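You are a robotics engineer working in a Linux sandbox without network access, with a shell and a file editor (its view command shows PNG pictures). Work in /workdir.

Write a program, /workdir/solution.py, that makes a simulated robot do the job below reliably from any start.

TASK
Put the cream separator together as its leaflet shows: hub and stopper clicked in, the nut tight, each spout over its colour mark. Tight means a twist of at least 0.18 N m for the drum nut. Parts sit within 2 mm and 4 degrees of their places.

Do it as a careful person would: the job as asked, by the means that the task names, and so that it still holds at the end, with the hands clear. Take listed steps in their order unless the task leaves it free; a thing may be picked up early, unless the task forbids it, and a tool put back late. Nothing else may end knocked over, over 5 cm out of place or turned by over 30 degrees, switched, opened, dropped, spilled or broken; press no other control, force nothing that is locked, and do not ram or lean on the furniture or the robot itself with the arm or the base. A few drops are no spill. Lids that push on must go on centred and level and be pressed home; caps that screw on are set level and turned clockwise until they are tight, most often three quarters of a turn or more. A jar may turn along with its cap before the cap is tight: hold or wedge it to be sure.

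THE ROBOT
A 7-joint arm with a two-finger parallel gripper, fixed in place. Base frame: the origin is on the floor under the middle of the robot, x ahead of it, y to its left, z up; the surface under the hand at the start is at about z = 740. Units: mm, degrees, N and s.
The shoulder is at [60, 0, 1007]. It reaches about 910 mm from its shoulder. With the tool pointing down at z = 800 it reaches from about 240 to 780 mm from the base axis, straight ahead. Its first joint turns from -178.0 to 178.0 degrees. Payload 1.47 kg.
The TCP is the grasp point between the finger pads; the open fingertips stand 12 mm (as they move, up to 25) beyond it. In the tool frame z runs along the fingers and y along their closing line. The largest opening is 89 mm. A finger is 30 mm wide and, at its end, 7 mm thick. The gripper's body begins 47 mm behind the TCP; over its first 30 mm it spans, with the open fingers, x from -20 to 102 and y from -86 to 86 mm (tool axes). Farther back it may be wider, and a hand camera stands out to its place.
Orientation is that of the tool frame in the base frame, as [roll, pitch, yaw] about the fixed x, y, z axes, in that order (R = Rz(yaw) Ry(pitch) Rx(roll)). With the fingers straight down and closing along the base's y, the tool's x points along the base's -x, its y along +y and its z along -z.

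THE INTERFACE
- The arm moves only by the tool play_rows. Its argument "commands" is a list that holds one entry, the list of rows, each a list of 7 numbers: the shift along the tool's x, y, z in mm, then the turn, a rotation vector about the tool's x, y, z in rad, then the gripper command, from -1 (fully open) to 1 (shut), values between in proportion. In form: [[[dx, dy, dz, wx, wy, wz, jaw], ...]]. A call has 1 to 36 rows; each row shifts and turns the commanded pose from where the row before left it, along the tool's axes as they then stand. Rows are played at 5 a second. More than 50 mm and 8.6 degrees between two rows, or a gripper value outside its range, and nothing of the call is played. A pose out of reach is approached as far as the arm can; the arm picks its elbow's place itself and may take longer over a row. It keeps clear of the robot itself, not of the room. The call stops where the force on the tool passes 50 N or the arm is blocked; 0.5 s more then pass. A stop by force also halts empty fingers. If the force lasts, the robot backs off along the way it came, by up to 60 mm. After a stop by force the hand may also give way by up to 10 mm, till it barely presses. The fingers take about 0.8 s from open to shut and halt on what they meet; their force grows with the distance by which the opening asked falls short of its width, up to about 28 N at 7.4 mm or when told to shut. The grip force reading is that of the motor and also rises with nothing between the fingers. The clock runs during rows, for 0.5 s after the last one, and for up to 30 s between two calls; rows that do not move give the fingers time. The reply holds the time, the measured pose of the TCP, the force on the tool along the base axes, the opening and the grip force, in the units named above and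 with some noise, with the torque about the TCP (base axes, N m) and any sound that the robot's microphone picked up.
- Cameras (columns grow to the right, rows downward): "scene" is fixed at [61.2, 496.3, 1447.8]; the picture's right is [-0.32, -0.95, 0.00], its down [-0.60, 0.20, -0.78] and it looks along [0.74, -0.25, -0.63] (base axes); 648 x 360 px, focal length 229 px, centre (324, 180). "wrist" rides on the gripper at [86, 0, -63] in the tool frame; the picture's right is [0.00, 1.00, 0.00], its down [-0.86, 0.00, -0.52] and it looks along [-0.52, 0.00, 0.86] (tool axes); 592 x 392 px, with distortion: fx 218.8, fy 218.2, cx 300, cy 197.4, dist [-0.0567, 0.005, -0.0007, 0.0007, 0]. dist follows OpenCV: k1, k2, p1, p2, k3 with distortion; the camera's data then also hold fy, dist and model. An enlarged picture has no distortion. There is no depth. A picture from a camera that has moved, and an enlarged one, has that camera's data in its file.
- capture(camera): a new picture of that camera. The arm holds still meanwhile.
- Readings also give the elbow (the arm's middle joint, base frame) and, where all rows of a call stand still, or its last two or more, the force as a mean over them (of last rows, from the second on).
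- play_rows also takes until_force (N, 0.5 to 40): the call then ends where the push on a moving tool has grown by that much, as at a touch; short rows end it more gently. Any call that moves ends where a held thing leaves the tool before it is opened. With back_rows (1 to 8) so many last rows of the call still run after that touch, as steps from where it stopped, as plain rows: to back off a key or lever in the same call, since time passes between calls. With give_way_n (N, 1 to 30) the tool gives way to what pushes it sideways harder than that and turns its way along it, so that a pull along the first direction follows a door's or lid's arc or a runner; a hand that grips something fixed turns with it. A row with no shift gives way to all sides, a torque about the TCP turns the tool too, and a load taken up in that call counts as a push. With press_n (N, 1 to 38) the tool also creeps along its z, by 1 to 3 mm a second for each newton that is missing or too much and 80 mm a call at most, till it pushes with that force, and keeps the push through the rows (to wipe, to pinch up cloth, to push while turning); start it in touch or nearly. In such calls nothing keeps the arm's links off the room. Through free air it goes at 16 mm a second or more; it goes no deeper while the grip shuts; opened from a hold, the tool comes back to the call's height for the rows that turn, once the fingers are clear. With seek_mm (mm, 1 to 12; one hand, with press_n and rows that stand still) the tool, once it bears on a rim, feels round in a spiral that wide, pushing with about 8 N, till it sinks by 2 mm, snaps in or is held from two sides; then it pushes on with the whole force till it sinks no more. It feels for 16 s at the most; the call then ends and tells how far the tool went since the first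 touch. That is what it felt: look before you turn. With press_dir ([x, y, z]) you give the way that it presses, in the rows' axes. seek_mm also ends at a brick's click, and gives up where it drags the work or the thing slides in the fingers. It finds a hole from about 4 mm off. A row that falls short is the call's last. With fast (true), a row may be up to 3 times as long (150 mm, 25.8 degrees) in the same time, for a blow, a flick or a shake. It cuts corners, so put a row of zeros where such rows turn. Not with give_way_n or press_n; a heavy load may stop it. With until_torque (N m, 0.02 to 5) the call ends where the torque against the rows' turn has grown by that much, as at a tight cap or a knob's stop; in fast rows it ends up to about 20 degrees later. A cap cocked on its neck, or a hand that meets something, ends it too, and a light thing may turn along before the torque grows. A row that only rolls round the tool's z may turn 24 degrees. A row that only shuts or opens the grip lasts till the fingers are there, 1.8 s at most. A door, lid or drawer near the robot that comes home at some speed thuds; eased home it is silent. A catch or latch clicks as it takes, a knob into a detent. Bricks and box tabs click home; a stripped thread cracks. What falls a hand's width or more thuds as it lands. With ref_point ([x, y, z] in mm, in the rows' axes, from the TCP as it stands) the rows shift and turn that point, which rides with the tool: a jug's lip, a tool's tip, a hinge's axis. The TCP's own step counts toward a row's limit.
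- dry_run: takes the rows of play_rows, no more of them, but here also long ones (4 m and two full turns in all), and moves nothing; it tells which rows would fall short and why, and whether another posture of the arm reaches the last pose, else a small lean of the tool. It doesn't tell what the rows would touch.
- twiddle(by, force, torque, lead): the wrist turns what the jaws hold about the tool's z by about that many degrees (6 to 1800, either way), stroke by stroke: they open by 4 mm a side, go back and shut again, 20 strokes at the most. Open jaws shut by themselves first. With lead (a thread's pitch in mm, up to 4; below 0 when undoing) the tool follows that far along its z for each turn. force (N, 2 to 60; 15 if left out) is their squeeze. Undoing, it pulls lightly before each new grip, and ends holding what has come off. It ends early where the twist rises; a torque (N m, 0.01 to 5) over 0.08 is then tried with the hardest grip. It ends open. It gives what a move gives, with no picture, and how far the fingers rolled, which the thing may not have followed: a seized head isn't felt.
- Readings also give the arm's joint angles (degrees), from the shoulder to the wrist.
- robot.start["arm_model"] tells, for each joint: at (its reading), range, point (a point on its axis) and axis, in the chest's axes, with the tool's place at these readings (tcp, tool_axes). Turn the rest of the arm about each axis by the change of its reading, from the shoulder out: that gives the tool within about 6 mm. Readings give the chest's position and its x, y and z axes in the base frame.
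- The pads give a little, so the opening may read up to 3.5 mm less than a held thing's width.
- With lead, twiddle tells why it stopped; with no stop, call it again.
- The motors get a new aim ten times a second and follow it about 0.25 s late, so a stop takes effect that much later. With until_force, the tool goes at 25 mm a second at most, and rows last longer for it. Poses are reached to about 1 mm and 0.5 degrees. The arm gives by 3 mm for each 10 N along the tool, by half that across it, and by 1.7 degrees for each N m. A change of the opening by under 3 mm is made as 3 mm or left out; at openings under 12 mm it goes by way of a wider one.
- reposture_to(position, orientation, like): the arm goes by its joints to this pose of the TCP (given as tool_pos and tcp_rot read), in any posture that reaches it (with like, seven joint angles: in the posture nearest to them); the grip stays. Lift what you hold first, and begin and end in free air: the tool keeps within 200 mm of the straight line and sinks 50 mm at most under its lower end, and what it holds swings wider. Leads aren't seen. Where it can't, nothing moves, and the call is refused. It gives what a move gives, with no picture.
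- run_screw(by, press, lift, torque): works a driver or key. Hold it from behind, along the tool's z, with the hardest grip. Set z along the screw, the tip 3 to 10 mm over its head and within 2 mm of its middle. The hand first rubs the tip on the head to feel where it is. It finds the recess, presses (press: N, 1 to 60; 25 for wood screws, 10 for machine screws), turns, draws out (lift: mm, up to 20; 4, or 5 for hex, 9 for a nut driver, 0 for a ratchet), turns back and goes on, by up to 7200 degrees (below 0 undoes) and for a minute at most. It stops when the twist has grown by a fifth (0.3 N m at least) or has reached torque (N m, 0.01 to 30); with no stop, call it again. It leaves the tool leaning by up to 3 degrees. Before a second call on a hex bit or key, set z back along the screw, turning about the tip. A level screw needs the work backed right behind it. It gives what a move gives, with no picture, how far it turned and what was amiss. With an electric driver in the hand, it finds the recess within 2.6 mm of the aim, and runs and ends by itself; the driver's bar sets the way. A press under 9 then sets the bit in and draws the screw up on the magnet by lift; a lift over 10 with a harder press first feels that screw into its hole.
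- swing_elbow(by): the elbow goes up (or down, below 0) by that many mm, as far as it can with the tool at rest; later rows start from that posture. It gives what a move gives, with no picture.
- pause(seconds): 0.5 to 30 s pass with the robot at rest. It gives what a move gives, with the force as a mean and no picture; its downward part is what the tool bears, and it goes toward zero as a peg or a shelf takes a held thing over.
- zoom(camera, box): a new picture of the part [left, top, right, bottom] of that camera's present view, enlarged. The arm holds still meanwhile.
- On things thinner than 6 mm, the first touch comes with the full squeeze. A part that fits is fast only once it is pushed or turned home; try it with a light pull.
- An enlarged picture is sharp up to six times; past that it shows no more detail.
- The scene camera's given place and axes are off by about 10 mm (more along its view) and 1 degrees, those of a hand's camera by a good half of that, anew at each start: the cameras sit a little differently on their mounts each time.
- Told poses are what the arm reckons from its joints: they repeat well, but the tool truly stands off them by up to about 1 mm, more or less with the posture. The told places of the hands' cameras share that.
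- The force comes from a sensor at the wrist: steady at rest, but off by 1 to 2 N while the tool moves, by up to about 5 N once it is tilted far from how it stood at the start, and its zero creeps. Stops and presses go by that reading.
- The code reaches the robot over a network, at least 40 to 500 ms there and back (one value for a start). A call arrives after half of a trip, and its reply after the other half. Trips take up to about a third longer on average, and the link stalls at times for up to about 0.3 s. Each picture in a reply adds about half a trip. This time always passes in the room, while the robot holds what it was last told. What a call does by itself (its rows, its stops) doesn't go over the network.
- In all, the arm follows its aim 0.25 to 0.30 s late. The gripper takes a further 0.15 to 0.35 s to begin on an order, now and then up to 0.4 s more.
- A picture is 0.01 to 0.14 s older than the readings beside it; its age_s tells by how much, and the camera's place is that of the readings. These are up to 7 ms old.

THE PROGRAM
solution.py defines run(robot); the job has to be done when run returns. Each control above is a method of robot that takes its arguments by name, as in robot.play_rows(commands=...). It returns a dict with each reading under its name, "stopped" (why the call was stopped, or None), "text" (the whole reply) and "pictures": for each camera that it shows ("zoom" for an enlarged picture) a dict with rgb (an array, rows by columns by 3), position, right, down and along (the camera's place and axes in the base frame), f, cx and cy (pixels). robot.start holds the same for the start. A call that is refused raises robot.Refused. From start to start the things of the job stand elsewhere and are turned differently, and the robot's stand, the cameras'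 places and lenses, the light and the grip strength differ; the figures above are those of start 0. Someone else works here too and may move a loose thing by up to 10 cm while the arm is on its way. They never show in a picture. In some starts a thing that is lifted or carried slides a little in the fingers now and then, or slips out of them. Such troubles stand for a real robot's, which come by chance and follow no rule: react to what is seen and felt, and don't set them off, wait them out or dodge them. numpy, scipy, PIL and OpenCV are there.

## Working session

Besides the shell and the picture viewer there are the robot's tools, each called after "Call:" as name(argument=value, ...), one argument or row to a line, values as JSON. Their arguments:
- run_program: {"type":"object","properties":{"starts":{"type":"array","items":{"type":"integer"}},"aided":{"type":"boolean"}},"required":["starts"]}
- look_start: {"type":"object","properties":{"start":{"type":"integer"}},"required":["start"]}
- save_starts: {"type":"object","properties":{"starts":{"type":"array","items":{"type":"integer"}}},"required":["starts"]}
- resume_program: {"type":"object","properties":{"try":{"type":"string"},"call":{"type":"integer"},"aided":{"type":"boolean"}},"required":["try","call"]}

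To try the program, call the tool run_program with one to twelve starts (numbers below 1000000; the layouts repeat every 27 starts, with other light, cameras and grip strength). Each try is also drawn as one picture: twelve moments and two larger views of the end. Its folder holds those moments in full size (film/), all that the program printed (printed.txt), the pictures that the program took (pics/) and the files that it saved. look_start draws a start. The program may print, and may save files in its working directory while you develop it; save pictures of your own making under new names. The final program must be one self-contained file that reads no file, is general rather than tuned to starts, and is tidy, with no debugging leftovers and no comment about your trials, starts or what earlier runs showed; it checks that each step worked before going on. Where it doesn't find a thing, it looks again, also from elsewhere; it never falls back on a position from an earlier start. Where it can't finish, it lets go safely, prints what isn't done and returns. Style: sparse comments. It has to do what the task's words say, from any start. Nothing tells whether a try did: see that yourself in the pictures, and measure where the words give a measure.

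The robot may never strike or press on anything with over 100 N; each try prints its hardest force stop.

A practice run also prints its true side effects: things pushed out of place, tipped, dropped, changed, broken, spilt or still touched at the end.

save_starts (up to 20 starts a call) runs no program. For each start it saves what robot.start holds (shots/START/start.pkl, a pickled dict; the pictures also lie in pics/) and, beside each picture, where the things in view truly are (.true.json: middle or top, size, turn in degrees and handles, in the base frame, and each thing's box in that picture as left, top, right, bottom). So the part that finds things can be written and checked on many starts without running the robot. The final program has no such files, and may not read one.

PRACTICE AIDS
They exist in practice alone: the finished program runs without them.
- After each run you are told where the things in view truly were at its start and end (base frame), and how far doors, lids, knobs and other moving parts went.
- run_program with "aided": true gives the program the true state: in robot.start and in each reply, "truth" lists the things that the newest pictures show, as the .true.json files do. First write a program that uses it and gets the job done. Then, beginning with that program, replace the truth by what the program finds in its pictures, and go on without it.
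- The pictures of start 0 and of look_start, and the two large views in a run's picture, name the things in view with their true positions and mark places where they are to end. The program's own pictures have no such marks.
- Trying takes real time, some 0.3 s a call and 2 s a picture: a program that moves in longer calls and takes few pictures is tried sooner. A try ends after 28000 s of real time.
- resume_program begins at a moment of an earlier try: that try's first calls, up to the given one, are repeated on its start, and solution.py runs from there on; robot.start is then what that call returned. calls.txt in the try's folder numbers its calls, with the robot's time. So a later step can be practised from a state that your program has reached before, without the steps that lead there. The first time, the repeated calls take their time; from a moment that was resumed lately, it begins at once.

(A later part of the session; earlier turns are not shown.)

```bash
cd /workdir; cat src/f_arm.py src/g_grips.py
```

```text
# ---------------------------------------------------------------- the arm

FULLY_OPEN = 88.8


class Kinematics:
    """The arm's joints, for telling beforehand which poses it reaches."""

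    def __init__(self, start):
        model = start['arm_model']
        self.rest, self.limits = np.radians(model['at']), np.radians(model['range'])
        self.points, self.axes = np.array(model['point']) + start['chest position'], unit(model['axis'])
        self.tool = reported_pose(start)
        self.cross = np.cross(np.eye(3)[None], self.axes[:, None])
        self.shoulder = self.points[0]

    def forward(self, q):
        R, t = np.tile(np.eye(3), (len(q), 1, 1)), np.zeros((len(q), 3))
        points, axes = [], []
        for point, axis, K, a in zip(self.points, self.axes, self.cross, (q - self.rest).T[..., None, None]):
            points.append(R @ point + t)
            axes.append(R @ axis)
            R = R @ (np.eye(3) + np.sin(a) * K + (1 - np.cos(a)) * (K @ K))
            t = points[-1] - R @ point
        return R @ self.tool.p + t, R @ self.tool.R, np.stack(points, 1), np.stack(axes, 1)

    def solve(self, p, R, q=None):
        """Joint angles for the poses, elbow up, and how ill each suits the arm (inf: out of reach)."""
        p, R = np.reshape(p, (-1, 3)), np.reshape(R, (-1, 3, 3))
        fresh = q is None
        if fresh:
            q = np.tile(np.radians([0., 10, 0, 100, 0, 80, 0]), (len(p), 1))
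            q[:, 0] = np.radians(bearing(p - 240 * R[:, :, 2] - self.shoulder))
            q[:, 6] = q[:, 0] - np.arctan2(R[:, 1, 0] + R[:, 0, 1], R[:, 0, 0] - R[:, 1, 1])
        q, free = np.array(q, float).reshape(-1, 7), [0, 1, 3, 4, 5, 6]
        for _ in range(24):
            now, axes_now, points, axes = self.forward(q)
            error = np.c_[p - now, 250 * rotvec(R @ axes_now.transpose(0, 2, 1))]
            J = np.concatenate([np.cross(axes, now[:, None] - points), 250 * axes], 2)[:, free]
            step = np.linalg.solve(J @ J.transpose(0, 2, 1) + 100 * np.eye(6), J @ error[..., None])[..., 0]
            q[:, free] += step * np.minimum(1, .4 / (np.abs(step).max(1, keepdims=True) + 1e-9))
            q[:, :6] = np.clip(q[:, :6], *self.limits[:6].T)
        if fresh:
            q[:, 6] = np.radians(wrap(np.degrees(q[:, 6])))
        a = np.degrees(q)
        strain = sum(np.maximum(x, 0) ** 2 for x in (
            (np.abs(a[:, 6]) - 135) / 22, (a[:, 3] - 128) / 14, (35 - a[:, 3]) / 15, (np.abs(a[:, 4]) - 70) / 30,
            (22 - a[:, 5]) / 12, (a[:, 5] - 125) / 20, (190 - norm((points[:, 4] - self.shoulder)[:, :2])) / 50))
        return q, np.where((norm(error) < 1) & (np.abs(a[:, 6]) < 168), strain, np.inf)

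    def reach(self, poses):
        return self.solve([pose.p for pose in poses], [pose.R for pose in poses])

    def links(self, q):
        return self.forward(q[None])[2][0]


class Arm:
    def __init__(self, robot):
        self.robot = robot
        self.kinematics = Kinematics(robot.start)
        self.jaw, self.clicks = -1., 0
        self.note(robot.start)

    def note(self, reply):
        self.pose, self.opening = reported_pose(reply), reply['grip_width']
        self.aim = self.pose
        self.joints = np.radians(reply['joint angles'])
        self.force = np.array(reply.get('mean force', reply['wrist_force']), float)
        self.twist = reply['wrist_torque'][2]
        self.stopped = reply['stopped']
        self.clicks += any(line.startswith('heard') and ('snap' in line or 'click' in line)
                           for line in reply['text'].splitlines())

    def rows(self, poses, step, degrees=8.):
        rows, here = [], self.aim
        for pose in poses:
            twist = rotvec(here.R.T @ pose.R)
            count = int(max(norm(pose.p - here.p) / step, np.degrees(norm(twist)) / degrees)) + 1
            for i in range(count):
                shift = (pose.p - here.p) @ here.R @ spin(twist * i / count) / count
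                rows.append([*shift, *twist / count, self.jaw])
            here = pose
        return rows

    def play(self, rows, **options):
        """Plays the rows; tells whether they ran to their end."""
        for i in range(0, len(rows), 36):
            part, aim = np.array(rows[i:i + 36], float), self.aim
            self.note(self.robot.play_rows(commands=[part.tolist()], **options))
            if self.stopped:
                break
            for row in part:
                aim = aim * Pose(row[:3], spin(row[3:6]))
            # Rows go on from the commanded pose, which the measured one only scatters about.
            off, twist = self.pose.p - aim.p, rotvec(self.pose.R @ aim.R.T)
            if norm(off) < 2.2 and np.degrees(norm(twist)) < 1:
                share = .3 * (np.abs(part[:, :3]).sum() > 2)
                self.aim = Pose(aim.p + share * off, spin(share * twist) @ aim.R)
        return not self.stopped

    def move(self, *poses, step=20.):
        return self.play(self.rows(poses, step))

    def shift(self, d):
        return self.move(self.aim.shifted(d), step=10.)

    def ease_off(self, direction, slowly, then):
        """Moves along a direction, slowly at first."""
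        near, far = (self.aim.shifted(direction * d) for d in (slowly, then))
        self.play(self.rows([near], slowly / 4) + self.rows([far], 10.))

    def feel(self, *poses, force=3., step=2.):
        """Moves slowly until the tool meets something; tells whether it did."""
        return not self.play(self.rows(poses, step, 2.), until_force=force)

    def rest(self, rows=1, **options):
        self.play([[0, 0, 0, 0, 0, 0, self.jaw]] * rows, **options)

    def grip(self, opening):
        self.jaw = float(np.clip(1 - 2 * opening / FULLY_OPEN, -1, 1))
        for _ in range(3):
            self.rest()
            if not self.stopped:
                break

    def jump(self, pose, joints):
        angles = Rotation.from_matrix(pose.R).as_euler('xyz', degrees=True)
        try:
            self.note(self.robot.reposture_to(
                position=pose.p.tolist(), orientation=angles.tolist(), like=np.degrees(joints).tolist()))
        except self.robot.Refused:
            return False
        return not self.stopped


# ---------------------------------------------------------------- ways to take a part

class Grip(NamedTuple):
    radius: float     # of the point between the pads
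    height: float     # of that point over the part's base
    reaches: tuple    # how far the finger ends may go beyond that point
    width: float
    slack: float      # how much wider the fingers come in
    lean: float       # the most that the hand may lean about the closing line
    cost: float = 0.

    @property
    def opening(self):
        return self.width + self.slack

    @property
    def parting(self):
        """The opening at which the part is let go."""
        return 14. if self.shallow and self.radius else self.width + 8

    @property
    def shallow(self):
        """So low a rim that the fingers have to go right down to the surface."""
        return self.reaches[-1] <= 3


RIM = Grip(0, 2, (5, 2), 50, 8, 12)
GRIPS = {
    HUB: [Grip(0, 52, (14, 9), 18, 16, 80), Grip(0, 68, (9,), 16, 16, 80, 1)],
    GASKET: [Grip(26.7, 3, (3,), 8.8, 7.2, 0)],
    DISC: [RIM],
    NECKED: [RIM, Grip(0, 22, (3.5,), 24.6, 10, 20, 2)],
    HOOD: [Grip(0, 22, (15, 10), 62, 12, 40), Grip(0, 51, (5.5,), 35, 10, 20, 2)],
    NUT: [Grip(0, 9, (7, 5), 34, 10, 36)],
    SKIM: [Grip(55.2, 36, (20, 16, 12), 4.6, 16, 30)],
    CREAM: [Grip(55.2, 36, (20, 14), 4.6, 16, 30)],
    CHAMBER: [Grip(55.2, 26, (14,), 4.6, 16, 48)],
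    FLOAT: [Grip(0, 12, (7.5, 5), 48, 10, 36)],
    BOWL: [Grip(0, 21, (9,), 21.6, 14, 16), Grip(77.8, 60, (11,), 4.5, 16, 36, 3)],
    STOPPER: [Grip(0, 60, (9, 6.5), 22, 12, 72)],
}


class Grasp(NamedTuple):
    grip: Grip
    tool: Pose        # in the part's frame
    cost: float


def grasps(thing):
    """All the ways to take the thing as it lies."""
    up = thing.pose.R[2]
    lying = abs(up[2]) < .6
    if not lying:
        up = UP * np.sign(up[2])
    found = []
    for grip in GRIPS[thing.shape]:
        if lying:
            turns = [bearing(up) + 90 + roll for roll in (0, -12, 12, -24, 24, -36, 36)]
            leans = [side * lean for lean in range(30, 151, 6) for side in (-1, 1)]
        else:
            turns = range(0, 360 if grip.radius else 180, 15)
            leans = [lean + 180 * (up[2] < 0) for lean in np.arange(-80, 81, 4) if abs(lean) <= grip.lean
                     and (abs(lean) < 10 or lean % 8 == 0 or abs(lean) > grip.lean - 4)]
        for yaw, lean, flip, reach in product(turns, leans, (0, 180), grip.reaches):
            R = tool_down(yaw - 90, lean) @ turn(UP, flip)
            slope = np.arctan2(-R[:, 0] @ up, -R[:, 2] @ up)
            if abs(slope) > np.radians(62):
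                continue
            sine, cosine = max(abs(np.sin(slope)), 1e-6), np.cos(slope)
            side = np.clip(15 - reach * (1 - .6 * cosine) / sine, 0, 10)
            depth = (reach - (15 - side) * sine) / cosine
            pad = np.array([np.sign(slope) * side, 0, finger_tip(grip.width) - depth])
            cost = grip.cost + (np.degrees(slope) / (40 if lying else .45 * grip.lean + 6)) ** 2
            cost += 1.5 * grip.reaches.index(reach) + (abs(R[:, 1] @ up) / .3) ** 2
            found.append(Grasp(grip, Pose(heading(yaw) * grip.radius + UP * grip.height - R @ pad, R), cost))
    return found


def cheapest(costs, extra):
    """The index with the least sum of cost and extra(index), working out few extras; None if all are infinite."""
    best, least = None, np.inf
    for i in np.argsort(costs):
        if costs[i] >= least:
            break
        total = costs[i] + extra(i)
        if total < least:
            best, least = i, total
    return best, least


def crowding(gap, least, ample):
    return np.inf if gap < least else 8 * max(1 - (gap - least) / (ample - least), 0) ** 2
```

```bash
cd /workdir; cat src/h_worker.py
```

```text
# ---------------------------------------------------------------- moving about and looking

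class Mishap(Exception):
    """Something is not as it was taken to be; the step can be tried again."""


class Stuck(Exception):
    """The job can't go on."""


def slant(toward, degrees):
    """A direction that points down, tipped toward a bearing."""
    return heading(toward) * np.sin(np.radians(degrees)) - UP * np.cos(np.radians(degrees))


def around(centre, reach, height=0.):
    return centre + np.vstack([heading(np.arange(0, 360, 30.)) * reach + UP * z for z in (0, height)])


class Worker:
    def __init__(self, robot):
        self.robot, self.arm, self.camera = robot, Arm(robot), Camera(robot.start)
        self.kinematics = self.arm.kinematics
        self.scene = Scene(self.kinematics.shoulder)
        self.held, self.grip = None, None

    def azimuth(self, point):
        return bearing(point - self.scene.shoulder)

    def effort(self, poses, *others):
        """Joint angles for the poses and what it costs to get there, and to the poses beside them."""
        q, cost = self.kinematics.reach(poses)
        cost = cost + np.abs(q - self.arm.joints) @ [.5, .2, 0, .2, .3, .3, .35]
        for beside in others:
            cost += .5 * self.kinematics.solve([b.p for b in beside], [b.R for b in beside], q)[1]
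        return q, cost

    def choose(self, poses, costs=0., least=20., ample=45., opening=None):
        room = Room(self.scene)
        q, effort = self.effort(poses)
        best, _ = cheapest(costs + effort, lambda i: crowding(min(room.gaps(
            poses[i], opening or self.arm.opening, self.held, self.kinematics.links(q[i]))), least, ample))
        if best is None:
            raise Mishap('there is no room for the hand')
        return poses[best]

    def check_hold(self):
        if self.held and self.arm.opening < .45 * self.grip.width:
            shape, self.held = self.held.shape, None
            raise Mishap(f'the {shape.name} slipped out of the fingers')

    def route(self, goal):
        """A way to the goal on which the joints turn evenly, raised where it passes over things."""
        arm, room = self.arm, Room(self.scene)
        end = self.kinematics.reach([goal])[0][0]
        count = int(max(norm(goal.p - arm.pose.p) / 25, np.abs(end - arm.joints)[4:].max() / .13,
                        abs(wrap(self.azimuth(goal.p) - self.azimuth(arm.pose.p))) / 3)) + 2
        t = np.linspace(0, 1, count)[:, None]
        q = arm.joints + t * (end - arm.joints)
        p, R, links, _ = self.kinematics.forward(q)
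        sag = np.linspace(arm.pose.p[2], goal.p[2], count) - p[:, 2]
        p += ((1 - t) * (arm.pose.p - p[0]) + t * (goal.p - p[-1])) * [1, 1, 0] + UP * sag[:, None]
        R[0], R[-1] = arm.pose.R, goal.R

        def gap(i, lift=0):
            return min(room.gaps(Pose(p[i] + UP * lift, R[i]), arm.opening, self.held, links[i] + UP * (sag[i] + lift)))

        way = np.r_[0, np.cumsum(norm(np.diff(p, axis=0)) + 100 * norm(np.diff(R[..., 0], axis=0)))]
        need = np.minimum(np.minimum(gap(0) + .3 * way, gap(-1) + .3 * (way[-1] - way)), 26) - 1
        lifts = np.array([next((lift for lift in range(0, 330, 15) if gap(i, lift) >= need[i]), 0) for i in range(count)])
        last = gap(-1)
        z = np.pad(np.where(lifts > 0, p[:, 2] + lifts, 0), 1)
        z = np.maximum(p[:, 2], np.max([z[:-2], z[1:-1], z[2:]], 0))
        p[:, 2] = np.minimum(np.maximum.accumulate(z), np.maximum.accumulate(z[::-1])[::-1])
        for _ in range(5):
            far = ~np.isfinite(self.kinematics.solve(p, R, q)[1]) & (norm((p - self.scene.shoulder)[:, :2]) > 550)
            if not far.any():
                break
            p[far] -= 10 * heading(self.azimuth(p[far]))
        return [Pose(*pose) for pose in zip(p, R)] + [goal], end, last

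    def travel(self, goal):
        arm = self.arm
        for attempt in range(4):
            path, joints, gap = self.route(goal)
            path.reverse()
            slow = 1
            while gap < 35 and slow < len(path) and norm(path[slow].p - goal.p) < 35 - gap:
                slow += 1
            if gap >= 35:
                arm.move(*path[::-1], step=36.)
            elif arm.move(*path[:slow - 1:-1], step=36.):
                arm.feel(*path[slow - 1::-1], force=8., step=5.)
            self.check_hold()
            off = max(norm(arm.pose.p - goal.p), 2 * angle(arm.pose.R.T, goal.R.T).max())
            if off < 3:
                return
            if arm.stopped and 'force' in arm.stopped:
                arm.shift(UP * 30)
                raise Mishap('the hand met something on its way')
            if attempt and arm.shift(UP * 80):
                arm.jump(goal.shifted(UP * 80), joints)
        raise Mishap('the arm does not get there')

    def photo(self, points=None):
        height, width = self.camera.picture['rgb'].shape[:2]
        box = [0, 0, width, height] if points is None else self.camera.box(self.arm.pose, points)
        return View(self.robot.zoom(camera='wrist', box=box)['pictures']['zoom'], self.camera, self.arm.opening)

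    def look(self, points, along, distance=270., aim=(0, -.2), yaw=None):
        """Brings the camera to see the points along about that direction, and takes a picture."""
        target, poses, costs = (points.min(0) + points.max(0)) / 2, [], []
        for turned, pitch, more in product(range(0, 360, 15), range(-10, 70, 10), (0, 50, 110)):
            R = tool_down(turned, pitch)
            eye = Pose(R=R) * self.camera.mount
            ray = eye.R @ unit([*aim, 1])
            poses.append(Pose(target - (distance + more) * ray - eye.p, R))
            costs.append((angle(ray, along) / 8) ** 2 + more / 20 + (0 if yaw is None else (wrap(turned - yaw) / 20) ** 2))
            for shape, pose in self.scene.tower[::4]:
                if norm((pose.p - target)[:2]) > 90:
                    line = np.linspace(target, target - distance * ray, 12)
                    costs[-1] += 3 * np.any((norm((line - pose.p)[:, :2]) < 90) & (line[:, 2] < pose.p[2] + shape.height))
        if not self.held and self.arm.jaw > -1:
            self.arm.grip(FULLY_OPEN)
        self.travel(self.choose(poses, np.array(costs), 35., 60.))
        return self.photo(points)

    def scan(self, spots, sides=(-70, 70), reach=125.):
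        views = []
        for side in sides:
            views += [self.look(around(spot, reach, 30), slant(self.azimuth(spot) + side, 20)) for spot in spots]
            spots = spots[::-1]
        return views

    def sweep(self, offset):
        """Wide pictures of all that lies around the robot."""
        azimuths = np.arange(-45, 100, 28) + offset
        views = []
        for azimuth in azimuths[::1 if self.azimuth(self.arm.pose.p) < 25 else -1]:
            pose = Pose(at_height(self.scene.shoulder, 1030 + abs(offset) * 3) + 450 * heading(azimuth), tool_down(azimuth, 36))
            if self.arm.jump(pose, self.kinematics.reach([pose])[0][0]):
                views.append(self.photo())
        return views

    def get_bearings(self):
        """Finds the boards and the housing, and on the housing the camera's true place."""
        scene, views = self.scene, []
        for offset in (0, 14, -10):
            views += self.sweep(offset)
            boards = find_boards(views, scene.shoulder)
            if boards:
                grid = level_grid(at_height((boards[0].p + boards[1].p) / 2, TABLE + 4), 400, 6.)
                found = [thing for view in views for thing in detect([HOUSING], [view], grid)]
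                if found:
                    break
        else:
            raise Stuck('the boards and the housing were not found')
        scene.lay_out(boards, views)
        self.align_camera(max(found, key=lambda thing: thing.score * thing.views[0].scale(thing.middle)).pose.p)
        scene.lay_out(find_boards(views, scene.shoulder) or boards, views)

    def align_camera(self, spot):
        stations = [(-130, 15, 230, (.45, -.3)), (-80, 25, 200, (-.5, -.25)), (-30, 20, 300, (.7, -.45)),
                    (10, -10, 190, (0, -.1)), (50, 25, 290, (-.7, -.4)), (95, 5, 210, (0, -.45)), (140, 20, 240, (.3, -.1))]
        sightings = []
        for _ in range(4):
            for yaw, tip, distance, aim in stations:
                yaw += self.azimuth(spot)
                view = self.look(around(at_height(spot, TABLE), 100, 100), slant(yaw + 180, tip), distance, aim, yaw)
                for shape, pose in detect([HOUSING], [view], level_grid(at_height(spot, TABLE + 4), 130)):
                    thing = judge(shape, Pose(pose(shape.middle) - shape.middle), [view], slack=(20, 20, 20, 1))
                    sightings.append((view, view.pose.local(thing.pose((0, 0, 90)))))
                    spot = thing.pose.p
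            stations.reverse()
            if len(sightings) >= 6:
                spot, errors = calibrate(self.camera, sightings[-9:])
                if np.mean(errors < 1) > .8:
                    self.scene.base = Pose(spot)
                    return
        raise Stuck('the housing could not be measured')

    def survey(self, shapes, sides=(-70, 70), rests=None):
        """Looks over the whole table for the shapes; takes what it finds as the loose things."""
        scene = self.scene
        left, right = scene.boards
        spots = [left((x, y, 0)) for x, y in ((-105, -100), (-105, 115), (105, -100), (105, 115))]
        spots += [(left((0, 150, 0)) + right((0, 150, 0))) / 2]
        spots += [right((x, y, 0)) for x, y in ((-95, 110), (-95, -95), (105, 110), (105, -95))]
        views = self.scan(spots, sides)
        scene.boards = find_boards(views, scene.shoulder) or scene.boards
        self.place_tower(views_of(scene.tower[0], views), 8.)
        scene.loose = []
        grid = level_grid(at_height((left.p + right.p) / 2, TABLE + 6), 620)
        scene.loose = detect(shapes, views, grid, scene.others(), rests, scene.on_table(grid))
        scene.unknown_top = None
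        scene.place_boards(views)
        return views

    def search(self, shapes, spot, sides=(-70, 70), rests=None):
        """Looks around a spot for the shapes, and adds what it finds to the loose things."""
        spot = at_height(spot, TABLE + 6)
        grid, views = level_grid(spot, 200), self.scan([spot], sides, 140.)
        found = detect(shapes, views, grid, self.scene.others(), rests, self.scene.on_table(grid))
        self.scene.loose += found
        return found

    def place_tower(self, views, reach=3., others=()):
        """Brings the tower's place up to date; tells whether it showed there."""
        scene = self.scene
        starts = [scene.base] + [scene.base.shifted(heading(a) * reach) for a in range(0, 360, 90) if reach > 3]
        slack = (10, 10, .02, .01, .01) if reach > 3 else (.6, .6, .03, .01, .01)
        pose, share = max((fit(scene.showing, start, views, 3., slack, [*scene.loose, *others]) for start in starts),
                          key=lambda result: result[1])
        if share > .25:
            scene.base = Pose(at_height(pose.p, scene.base.p[2]))
        return share > .25

    def find_tower(self):
        """Looks for the housing afresh, with all that is on it."""
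        scene = self.scene
        spot, top = scene.base.p, scene.top
        for side in (180, 90, -90, 0):
            view = self.look(around(spot, 170, top), slant(self.azimuth(spot) + side, 15), 330.)
            shape, place = max(scene.showing, key=lambda part: (part[0].radius > 50, part[1].p[2]))
            for guess in guesses(shape, [view], level_grid(spot + place.p + UP * 4, 150), (0,), 3):
                scene.base = Pose(at_height(guess.middle, spot[2]), scene.base.R)
                if self.place_tower([view], 8.):
                    return
            scene.base = Pose(spot, scene.base.R)
        raise Stuck('the housing is no longer to be found')
```

```bash
cd /workdir; cat src/i_job.py
```

```text
# ---------------------------------------------------------------- the job

STEPS = [(HUB, 84), (GASKET, 92), *((DISC, 94 + 5 * i) for i in range(5)), (NECKED, 119), (HOOD, 96), (NUT, 150),
         (SKIM, 90), (CREAM, 126), (CHAMBER, 162), (FLOAT, 171), (BOWL, 188), (STOPPER, 201)]
# How far above its seat a part may be let go, and the push with which it is set down.
RELEASE = {HUB: (11, 7), GASKET: (2.5, 3), DISC: (None, 3), NECKED: (None, 3), HOOD: (2.5, 6), NUT: (11.5, 4),
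           FLOAT: (3, 3), STOPPER: (7, 5)}
PRESSED = HUB, NUT, STOPPER
STEM_LEDGE, TWIST = 132, .27


def stance(shape, tool):
    """How a part stands to its seat when let go: the gasket tilts, to keep the fingers off the hub's stem."""
    if shape is not GASKET:
        return Pose()
    out = unit(tool.p * [1, 1, 0])
    return Pose().turned(turn(np.cross(UP, out), 28), out * shape.radius).shifted(-.5 * out)


class Job(Worker):
    def __init__(self, robot):
        super().__init__(robot)
        self.steps, self.marks, self.shunned = list(STEPS), {}, []
        self.last_seen, self.placed = {}, False

    # ------------------------------------------------------------ planning

    def mark(self, shape):
        """The bearing of a spout's mark on the housing."""
        scene = self.scene
        base, found = self.marks.get(shape, (None, None))
        if base is not None and norm(base.p - scene.base.p) < 4:
            return found
        toward = self.azimuth(scene.base.p) + (135 if shape is SKIM else 225)
        for side in (0, 60, -60, 120, -120, 180, 30, -30):
            for _ in range(2):
                view = self.look(around(scene.base.p, 90, 100), slant(toward + side + 180, 38), 250.)
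                if not self.place_tower([view]):
                    self.find_tower()
                    continue
                found = find_mark(shape.colour, scene.base, [view], scene.others()[:len(scene.loose)] + scene.tower[1:])
                if found is None:
                    break
                self.marks[shape] = scene.base, found
                if abs(wrap(found - bearing(view.pose.p - scene.base.p))) < 35:
                    return found
                toward = found - side
            if shape in self.marks and self.marks[shape][0] is scene.base:
                return self.marks[shape][1]
        raise Stuck(f'the mark for the {shape.name} was not found')

    def seat(self, shape, height):
        """Where a part belongs: in the ring beneath it, and as near the housing's axis as that allows."""
        ring = [place.p for part, place in self.scene.built if part.radius > 50][-1]
        p = self.scene.base.p + at_height(ring * (.6 if shape.radius > 50 else 1), height)
        return Pose(p, turn(UP, self.marks[shape][1]) if shape.has_chute else np.eye(3))

    def seats(self, shape, height):
        if shape.has_chute:
            self.mark(shape)
        return [self.seat(shape, height) * Pose(R=turn(UP, yaw)) for yaw in range(0, 360, 360 if shape.has_chute else 20)]

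    def best_seat(self, shape, grip, tool, seats, room, costs=0.):
        """The tool's pose for setting down a part held that way, and its cost."""
        poses = [seat * stance(shape, tool) * tool for seat in seats]
        q, effort = self.effort(poses, [pose.shifted(UP * 90) for pose in poses])
        if shape:
            slope = angle(poses[0](self.camera.mount.p) - seats[0].p, UP)
            effort += crowding(85 - slope, 0, 30)
        lift = UP * {DISC: 6, NECKED: 6, NUT: 8, FLOAT: 1, GASKET: 3}.get(shape, 0)

        def extra(i):
            gap, floor = room.gaps(poses[i].shifted(lift), grip.parting, links=self.kinematics.links(q[i]))
            return crowding(gap, -2, 4) + crowding(floor, -3, -2)

        best, cost = cheapest(effort + costs, extra)
        return None if best is None else poses[best], cost

    def plan(self, thing, seats=()):
        """The best way to take the thing, such that it can also be set on one of the seats."""
        ways, room, cloud, known = grasps(thing), Room(self.scene, thing), thing.cloud, {}
        tools = [thing.pose * way.tool for way in ways]
        q, costs = self.effort(tools, [t.shifted(UP * 50) for t in tools], [t.shifted(-55 * t.axis) for t in tools])
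        for pose in self.shunned:
            costs += [4 * (norm(t.p - pose.p) < 15 and abs(t.R[:, 1] @ pose.R[:, 1]) > .95) for t in tools]

        def extra(i):
            grip, tool, links = ways[i].grip, tools[i], self.kinematics.links(q[i])
            tool = tool.shifted(tool.axis * (finger_tip(grip.width) - finger_tip(grip.opening)))
            gap, floor = room.gaps(tool, grip.opening, links=links)
            cost = crowding(gap, 0, 7) + (crowding(floor, -2.5, -.5) if grip.shallow else crowding(floor, .3, 2))
            if cost < np.inf:
                cost += crowding(Room.nearest(cloud, tool, hand_boxes(grip.opening)), 1, 3)
                cost += crowding(min(min(room.gaps(tool.shifted(-d * tool.axis), grip.opening)) for d in (25, 55)), 0, 7)
            if seats and cost < np.inf:
                local = ways[i].tool
                key = i if thing.shape.has_chute else (grip, *np.round([*local.R[2], local.p[2], norm(local.p)], 2))
                if key not in known:
                    known[key] = self.best_seat(thing.shape, grip, local, seats, room)[1]
                cost += known[key]
            return cost

        best, cost = cheapest(costs + [way.cost for way in ways], extra)
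        return (None if best is None else ways[best]), cost

    # ------------------------------------------------------------ taking

    def locate(self, shape):
        """The loose thing of that shape that is best taken next, searching for it if need be."""
        scene = self.scene
        wanted = [step[0] for step in self.steps]
        for attempt in range(5):
            missing = list(wanted)
            for thing in scene.loose:
                missing.remove(thing.shape)
            if shape not in missing or (attempt > 2 and missing.count(shape) < wanted.count(shape)):
                return max((thing for thing in scene.loose if thing.shape is shape),
                           key=lambda thing: thing.middle[2] - .02 * norm(thing.middle - scene.base.p))
            spot = self.last_seen.get(shape)
            if attempt < 2 and spot is not None:
                self.search(missing, spot, (0, 180) if attempt else (-70, 70), (0, 90, 108, 180) if attempt else None)
            elif 2 <= attempt < 4:
                self.survey(wanted, (-70, 70) if attempt == 2 else (0, 180))
        raise Stuck(f'the {shape.name} was not found')

    def forget(self, thing):
        self.scene.loose.remove(thing)
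        self.last_seen[thing.shape] = thing.middle

    def confirm(self, thing):
        """Looks at the thing from where the hand is; tells how far it was from where it was thought."""
        view, others = self.photo(np.vstack([thing.cloud, around(thing.middle, thing.shape.extent + 15)])), self.scene.others(thing)
        levels = () if thing.middle[2] > TABLE + 80 else (TABLE, MAT, MAT + 8)
        now = settle(thing, [view], others, levels, 16)
        moved = max(norm(now.middle - thing.middle), angle(now.pose.axis, thing.pose.axis) / 2)
        if now.score < .33 or moved > 12:
            self.forget(thing)
            raise Mishap(f'the {thing.shape.name} is not where it was')
        if now.pose.tilt > 1 and thing.views and moved < 6:
            both = settle(now, [view] + thing.views[:2], others, levels, 6)
            if judge(now.shape, both.pose, [view], others, 1., (.3, .3, .3, .5)).score > .88 * now.score:
                now = both
        if now.shape.has_chute:
            aim_chute(now, [view] + thing.views[:2] * int(moved < 3), others)
        thing.pose, thing.views = now.pose, [view] + thing.views * int(moved < 6)
        return moved

    def pick(self, thing, seats=()):
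        """Takes the thing and lifts it; False if there is no way to."""
        arm = self.arm
        for _ in range(4):
            way, _ = self.plan(thing, seats)
            if way is None:
                return False
            if abs(arm.opening - way.grip.opening) > 3:
                arm.grip(way.grip.opening)
            self.travel(thing.pose * way.tool * Pose(-55 * UP))
            if self.confirm(thing) < 2:
                break
        self.close_on(thing, way.grip, thing.pose * way.tool)
        self.forget(thing)
        held = arm.pose.inverse() * thing.pose
        self.held, self.grip = Thing(thing.shape, held.shifted(-Y_AXIS * (held * way.tool).p[1])), way.grip
        arm.ease_off(UP, 12, 30)
        self.check_hold()
        return True

    def close_on(self, thing, grip, tool):
        arm, axis = self.arm, tool.axis
        growth = finger_tip(grip.width) - finger_tip(grip.opening)
        touched = arm.feel(tool.shifted(-7 * axis), force=4., step=4.)
        if not touched:
            arm.move(tool.shifted(-7 * axis))
            touched = arm.feel(tool.shifted(axis * (growth + 1.5) * grip.shallow), step=1.2)
        short = (tool.p - arm.pose.p) @ axis + growth
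        if not touched or short < 2 + .3 * grip.reaches[-1]:
            if touched:
                arm.shift(-axis * growth)
            arm.grip(0)
            if abs(arm.opening - grip.width + .5) < (3.5 if grip.width > 6 else 2.6):
                return
            arm.grip(grip.opening)
        arm.shift(-55 * axis)
        self.shunned.append(tool)
        self.forget(thing)
        raise Mishap(f'the fingers did not get round the {thing.shape.name}')

    def in_the_way(self, thing):
        """Loose things near the thing, the nearest first, each with whether it lies on it."""
        rows, own = [], thing.cloud[::2]
        for other in self.scene.loose:
            if other is not thing and norm(other.middle - thing.middle) < other.shape.extent + thing.shape.extent + 30:
                d = other.cloud[::2, None] - own
                over = (norm(d[..., :2]) < 2.5) & (d[..., 2] > 0)
                rows.append((norm(d).min(), other, over.sum() > 2 * np.sum((norm(d[..., :2]) < 2.5) & (d[..., 2] < 0)) + 1))
        return [(other, on) for gap, other, on in sorted(rows, key=lambda row: row[0]) if gap < 30]

    def set_aside(self, thing, seats=()):
        """Moves the thing to where there is room, turned so that it can be taken to the seats."""
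        if not self.pick(thing):
            return False
        self.lay_down(seats)
        return True

    def lay_down(self, seats=()):
        scene, shape = self.scene, self.held.shape
        self.sight_held(self.photo((self.arm.pose * self.held.pose)(shape.cloud)))
        now, room = self.arm.pose * self.held.pose, Room(scene)
        own, (left, right) = self.held.pose, scene.boards
        back = unit(own.axis * own.axis[2] - UP + 1e-6 * X_AXIS)
        lies = [swing(own.axis * np.cos(a) + back * np.sin(a), UP) @ own.R for a in np.radians(shape.rests)]
        places, costs = [], []
        for along, depth in product(np.linspace(-.2, 1.2, 25), range(-90, 170, 30)):
            spot = left((0, depth, 0)) * (1 - along) + right((0, depth, 0)) * along
            levels = scene.level(around(spot, shape.extent + 12))
            free = min(norm(room.points[:, :2] - spot[:2]).min() - shape.extent, 45)
            if np.ptp(levels) == 0 and free > 12 and norm((spot - left((43, -113, 0)))[:2]) > shape.extent + 50:
                for (rest, R), yaw in product(zip(shape.rests, lies), range(0, 360, 30)):
                    turned = turn(UP, yaw) @ R
                    places.append(Pose(at_height(spot - turned @ shape.middle, levels[0] - shape.lowest(turned)), turned))
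                    costs.append(norm(spot - now.p) / 150 - free / 8 + ((norm((spot - scene.shoulder)[:2]) - 540) / 90) ** 2
                                 + (rest > 0) * (3 + (wrap(bearing(turned[:, 2]) - self.azimuth(spot)) / 90) ** 2))
        tool, costs = own.inverse(), np.array(costs)
        for _ in range(12):
            goal = self.best_seat(None, self.grip, tool, places, room, costs)[0] if places else None
            if goal is None:
                break
            laid = Thing(shape, goal * self.held.pose)
            if not seats or self.plan(laid, seats)[1] < 25:
                self.travel(goal.shifted(UP * 20))
                self.arm.feel(goal.shifted(-UP * 3), force=2.5)
                self.check_hold()
                self.let_go()
                scene.loose.append(laid)
                return
            costs += [9 * (norm(place.p - laid.pose.p) < 70 and angle(place.axis, laid.pose.axis) < 20) for place in places]
        raise Stuck(f'there is no room to lay down the {shape.name}')

    def let_go(self):
        arm, shape = self.arm, self.held.shape
        self.last_seen[shape], self.held = (arm.pose * self.held.pose)(shape.middle), None
        arm.grip(self.grip.parting)
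        arm.ease_off(UP if shape is GASKET else -arm.pose.axis, 20, 35)

    # ------------------------------------------------------------ putting on

    def sight_held(self, view):
        """Brings the held part's place in the fingers up to date."""
        tool, (shape, pose) = view.tool, self.held
        pose, pads, others = tool * pose, tool((0, 0, finger_tip(self.grip.width) - 5)), self.scene.others()
        slack = (6, 3 if self.grip.radius else .4, 6, 8)
        best = polish(shape, pose, [view], others, slack, tool.R)
        if best.score < .58:
            slid = [pose.turned(turn(tool.R[:, 1], a), pads).shifted(d * tool.axis) for a in range(-30, 31, 10) for d in (0, 6)]
            slid = best_of([judge(shape, start, [view], others, 3., slack, tool.R) for start in slid])
            slid = polish(shape, slid.pose, [view], others, slack, tool.R, 10)
            best = slid if slid.score > 1.1 * best.score else best
        if best.score > .25:
            if shape.has_chute:
                aim_chute(best, [view], others, 6.)
            self.held.pose = tool.inverse() * best.pose

    def goal(self, height):
        """The tool's pose that sets the held part on its seat, turning it no more than needed."""
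        shape, pose = self.held
        seat, tilt = self.seat(shape, height), stance(shape, pose.inverse())
        now = self.arm.pose * pose * tilt.inverse()
        return Pose(seat.p, seat.R if shape.has_chute else swing(now.axis, UP) @ now.R) * tilt * pose.inverse()

    def sight(self, height):
        """Sees the held part and the tower in one picture."""
        shape, pose = self.held
        view = self.photo(np.vstack([(self.arm.pose * pose)(shape.cloud), around(self.scene.base.p + UP * max(height, 96), 62)]))
        self.sight_held(view)
        return self.place_tower([view], others=[(shape, self.arm.pose * self.held.pose)])

    def carry_over(self, height):
        """Brings the held part over the tower; returns how far above its seat it then is."""
        scene, shape = self.scene, self.held.shape
        above = 26 if shape in (FLOAT, STOPPER) else max(scene.top - height + 12, 22)
        for _ in range(4):
            before = self.held.pose
            goal, _ = self.best_seat(shape, self.grip, before.inverse(), self.seats(shape, height), Room(scene))
            if goal is None:
                break
            aside = -unit(goal.R[:, 0] * [1, 1, 0]) * (50 if shape.radius > 50 else 0)
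            self.travel(goal.shifted(UP * (above + 25) + aside))
            if not self.sight(height):
                self.find_tower()
            elif angle(before.axis, self.held.pose.axis) < 6:
                return above
        self.lay_down()
        raise Mishap(f'the {shape.name} lay badly in the fingers')

    def line_up(self, height, above):
        """Looks and corrects until the held part is straight over its seat."""
        arm = self.arm
        for looks in range(5):
            goal = self.goal(height).shifted(UP * above)
            off = max(norm(goal.p - arm.pose.p), angle(goal.R.T, arm.pose.R.T).max())
            if looks and off < 2.5:
                break
            if arm.feel(goal, force=5., step=5.):
                arm.shift(UP * 10)
            self.check_hold()
            self.sight(height)

    def put_on(self, height):
        shape = self.held.shape
        above = self.carry_over(height)
        for spread in (1.1, 1.1, 2.2):
            self.line_up(height, above)
            if shape.radius > 50:
                self.line_up(height, 15)
            if self.lower(height, spread):
                return self.let_go()
            self.arm.shift(UP * 10)
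        self.arm.shift(UP * above)
        self.lay_down()
        raise Mishap(f'the {shape.name} did not go on')

    def lower(self, height, spread):
        """Lowers the held part till it is near enough its seat; where it catches, tries beside."""
        arm, shape, goal = self.arm, self.held.shape, self.goal(height)
        enough, push = RELEASE.get(shape, (2.5, 3.5))
        if enough is None:
            enough, goal = STEM_LEDGE - height - 5, goal.shifted(UP * 5)
        for beside in (np.zeros(3), *(spread * heading(np.array([0., 180, 90, 270]) + self.azimuth(goal.p)))):
            aim = goal.shifted(beside)
            arm.move(Pose(at_height(aim.p, arm.aim.p[2]), aim.R))
            arm.feel(aim.shifted(-UP * (1 + push / 2)), force=push)
            self.check_hold()
            if arm.pose.p[2] - goal.p[2] < enough:
                return True
            arm.shift(UP * (3 + push / 2))
        return False

    # ------------------------------------------------------------ making sure

    def inspect(self, shape, height):
        """The part as it now sits on the tower, and whether that is right."""
        scene, seat = self.scene, self.seat(shape, height)
        points = np.vstack([seat(shape.cloud), around(seat.p, 62)])
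        toward = bearing(seat.R[:, 0]) + 180 if shape.has_chute else self.azimuth(seat.p)
        views = [self.photo(points)]
        for side in (30, -60, None):
            self.place_tower(views[-1:], others=[(shape, seat)])
            seat, others = self.seat(shape, height), scene.others()
            free = best_of([judge(shape, seat.shifted(UP * z), views, others, 3., (5, 5, 8, 10)) for z in (0, 4, 9, 18)])
            free = settle(free, views, others, (), 10)
            level = judge(shape, seat, views, others, 2.5, (3, 3, .05, .03))
            thing = level if level.score > .92 * free.score else free
            aimed = not shape.has_chute or aim_chute(thing, views, others)
            right = aimed and self.sits(thing, seat)
            if right or side is None:
                return thing, right
            views = views[-1:] + [self.look(points, slant(toward + side, 22), 220.)]

    @staticmethod
    def sits(thing, seat):
        """Whether the part is on its seat, or, if it has yet to be pressed or screwed home, ready for that."""
        d, shape = thing.pose.p - seat.p, thing.shape
        off, high, tilt = (2.5, RELEASE[shape][0] + 1, 9) if shape in PRESSED else (1.6, 1.6, 2.5)
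        turned = shape.has_chute and angle(thing.pose.R[:, 0], seat.R[:, 0]) > 2.5
        return thing.score > .25 and norm(d[:2]) < off and -3 < d[2] < high and thing.pose.tilt < tilt and not turned

    def over_axis(self, level, opening, wrist=None):
        """Brings the upright hand over the tower with its finger ends at that level."""
        arm, scene = self.arm, self.scene
        point = scene.base(at_height(scene.built[-1][1].p, level + finger_tip(opening)))
        poses = [Pose(point, tool_down(yaw)) for yaw in range(0, 360, 15)]
        costs = 0. if wrist is None else ((np.degrees(self.kinematics.reach(poses)[0][:, 6]) - wrist) / 30) ** 2
        pose = self.choose(poses, costs, -20., 10., opening)
        arm.grip(opening)
        self.travel(pose.shifted(UP * 15))
        arm.move(pose)
        return pose

    def touch(self, pose, level):
        """Feels down from the pose for a top that should be at the level; tells how much higher it is."""
        arm = self.arm
        aim = Pose(at_height(pose.p, self.scene.base.p[2] + level + finger_tip(arm.opening)), pose.R)
        if not arm.feel(aim.shifted(UP * 5), step=3.):
            arm.feel(aim.shifted(-UP * 4), step=1.)
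        return arm.pose.p[2] - aim.p[2]

    def press_home(self, level):
        """Presses a part's top till it clicks, giving way sideways so as not to drag the tower."""
        arm = self.arm
        pose = self.over_axis(level + 20, 0.)
        arm.rest(3)
        free = arm.force
        self.touch(pose, level)
        for _ in range(24):
            arm.rest(2)
            force = arm.force - free
            if force[2] > (12 if arm.clicks else 41):
                break
            step = np.r_[np.clip(.17 * force[:2], -1, 1), -1.6] @ arm.pose.R
            arm.play([[*step, 0, 0, 0, arm.jaw]])
        arm.move(pose.shifted(UP * 10), step=4.)
        if arm.clicks:
            return True
        arm.move(pose)
        high = self.touch(pose, level)
        arm.move(pose)
        return abs(high) < 1.2

    def stacked(self, level):
        """Feels on both sides of the stem whether the discs stand as high as they should."""
        pose = self.over_axis(self.scene.top + 14, 23.)
        for _ in range(3):
            high = self.touch(pose, level)
            if high < 2:
                break
            self.arm.feel(self.arm.pose.shifted(-UP * 6), force=7.)
            self.arm.shift(UP * 12)
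            pose = Pose(pose.p, pose.R @ turn(UP, -60 * np.sign(self.arm.joints[6])))
            self.arm.move(pose)
        self.arm.move(pose)
        return high

    def centre_gasket(self, gasket):
        """Pinches the gasket and the hub's flange beneath it into line, leaning to pass the stem."""
        arm, opening, point = self.arm, 2 * GASKET.radius + 12, self.seat(GASKET, 94).p
        along = bearing(gasket.pose.p - point)
        ways = list(product((0, -15, 15, -30, 30), (-90, 90), (36, 42)))
        poses = [Pose(point, tool_down(along + off + side, lean)) * Pose(UP * (5 - finger_tip(opening)))
                 for off, side, lean in ways]
        pose = self.choose(poses, np.array([(off / 12) ** 2 for off, _, _ in ways]), 0., 4., opening)
        arm.grip(opening)
        self.travel(pose.shifted(UP * 35))
        if not arm.feel(pose, step=3.):
            arm.grip(2 * GASKET.radius + .5)
            arm.grip(opening)
        arm.ease_off(UP, 20, 45)

    def tighten(self, nut, height):
        """Screws the nut down and tries its twist; tells whether it is tight on the hood."""
        arm = self.arm
        pose = self.over_axis(self.scene.top + 8, NUT.radius * 2 + 10, -70)
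        arm.feel(Pose(at_height(pose.p, min(nut.pose.p[2], self.scene.base.p[2] + height + 11) + 3 + finger_tip(34)), pose.R))
        arm.grip(0)
        arm.play([[0, 0, 0, 0, 0, np.radians(10), arm.jaw]] * 12, press_n=5, until_torque=.3)
        tight = False
        for _ in range(5):
            arm.note(self.robot.twiddle(by=1800, force=15, torque=.3, lead=1.5))
            if 'torque' in (arm.stopped or ''):
                tight = self.holds_twist()
                if tight:
                    break
        arm.grip(NUT.radius * 2 + 10)
        arm.shift(UP * 30)
        pose = self.over_axis(self.scene.top + 8, 23.)
        high = self.touch(pose, height + NUT.height)
        arm.move(pose)
        return tight and abs(high) < 2

    def holds_twist(self):
        arm = self.arm
        arm.rest(3)
        free = arm.twist
        arm.grip(0)
        for _ in range(15):
            arm.play([[0, 0, 0, 0, 0, np.radians(1), arm.jaw]])
            if arm.twist - free > TWIST:
                break
        tight = arm.twist - free > TWIST
        arm.grip(NUT.radius * 2 + 10)
        return tight

    def secure(self, shape, height):
        """Finishes the part that was put on and counts it to the tower; where it sits wrong, it is loose again."""
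        scene, place = self.scene, Pose(UP * height)
        if shape in (DISC, NECKED) and abs(self.stacked(height + shape.height)) < 2:
            scene.built.append((shape, place))
            return True
        thing, right = self.inspect(shape, height)
        for _ in range(4 * (shape is GASKET)):
            if not .9 < norm((thing.pose.p - self.seat(shape, height).p)[:2]) < 7:
                break
            self.centre_gasket(thing)
            thing, right = self.inspect(shape, height)
        if shape.radius > 50 or shape in (FLOAT, STOPPER):
            place = Pose(at_height(thing.pose.p - scene.base.p, height), swing(thing.pose.axis, UP) @ thing.pose.R)
        if right and shape in PRESSED:
            scene.built.append((shape, place))
            try:
                right = self.tighten(thing, height) if shape is NUT else self.press_home(height + shape.height)
            finally:
                scene.built.pop()
        if right and shape not in (DISC, NECKED):
            scene.built.append((shape, place))
            return True
        if thing.score > .3:
            scene.loose.append(thing)
        return False

    # ------------------------------------------------------------ the steps

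    def attempt(self, shape, height):
        seats = self.seats(shape, height)
        if self.held and self.held.shape is not shape:
            self.lay_down()
        if not self.held and not self.placed:
            thing = self.locate(shape)
            near = self.in_the_way(thing)
            for other, on in near:
                if on and self.set_aside(other):
                    return False
            if not self.pick(thing, seats):
                if not (self.set_aside(thing, seats) or any(self.set_aside(other) for other, _ in near)):
                    self.forget(thing)
                    raise Mishap(f'there is no way to take the {shape.name}')
                return False
        if not self.placed:
            self.arm.clicks = 0
            self.put_on(height)
            self.placed = True
        secured, self.placed = self.secure(shape, height), False
        if not secured:
            raise Mishap(f'the {shape.name} does not sit right')
        return True

    def mount(self, shape, height):
        for _ in range(10):
            try:
                if self.attempt(shape, height):
                    return
            except Mishap as mishap:
                print(f'Trying again: {mishap}.')
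                if not self.held:
                    self.last_seen.setdefault(shape, self.arm.pose.p)
        raise Stuck(f'the {shape.name} could not be put on')

    def assemble(self):
        self.get_bearings()
        self.survey([shape for shape, _ in self.steps])
        while self.steps:
            self.mount(*self.steps[0])
            self.steps.pop(0)

    def withdraw(self):
        """Lays down what is still in the hand, and takes the hand clear."""
        for _ in range(3):
            try:
                if self.held:
                    self.lay_down()
            except (Stuck, Mishap) as trouble:
                print(f'Laying down: {trouble}.')
        self.arm.shift(UP * 60)


def run(robot):
    job = Job(robot)
    try:
        job.assemble()
        print('The cream separator is put together.')
    except (Stuck, Mishap) as trouble:
        print(f'Stopped: {trouble}. Not put on: {", ".join(shape.name for shape, _ in job.steps)}.')
    job.withdraw()
```

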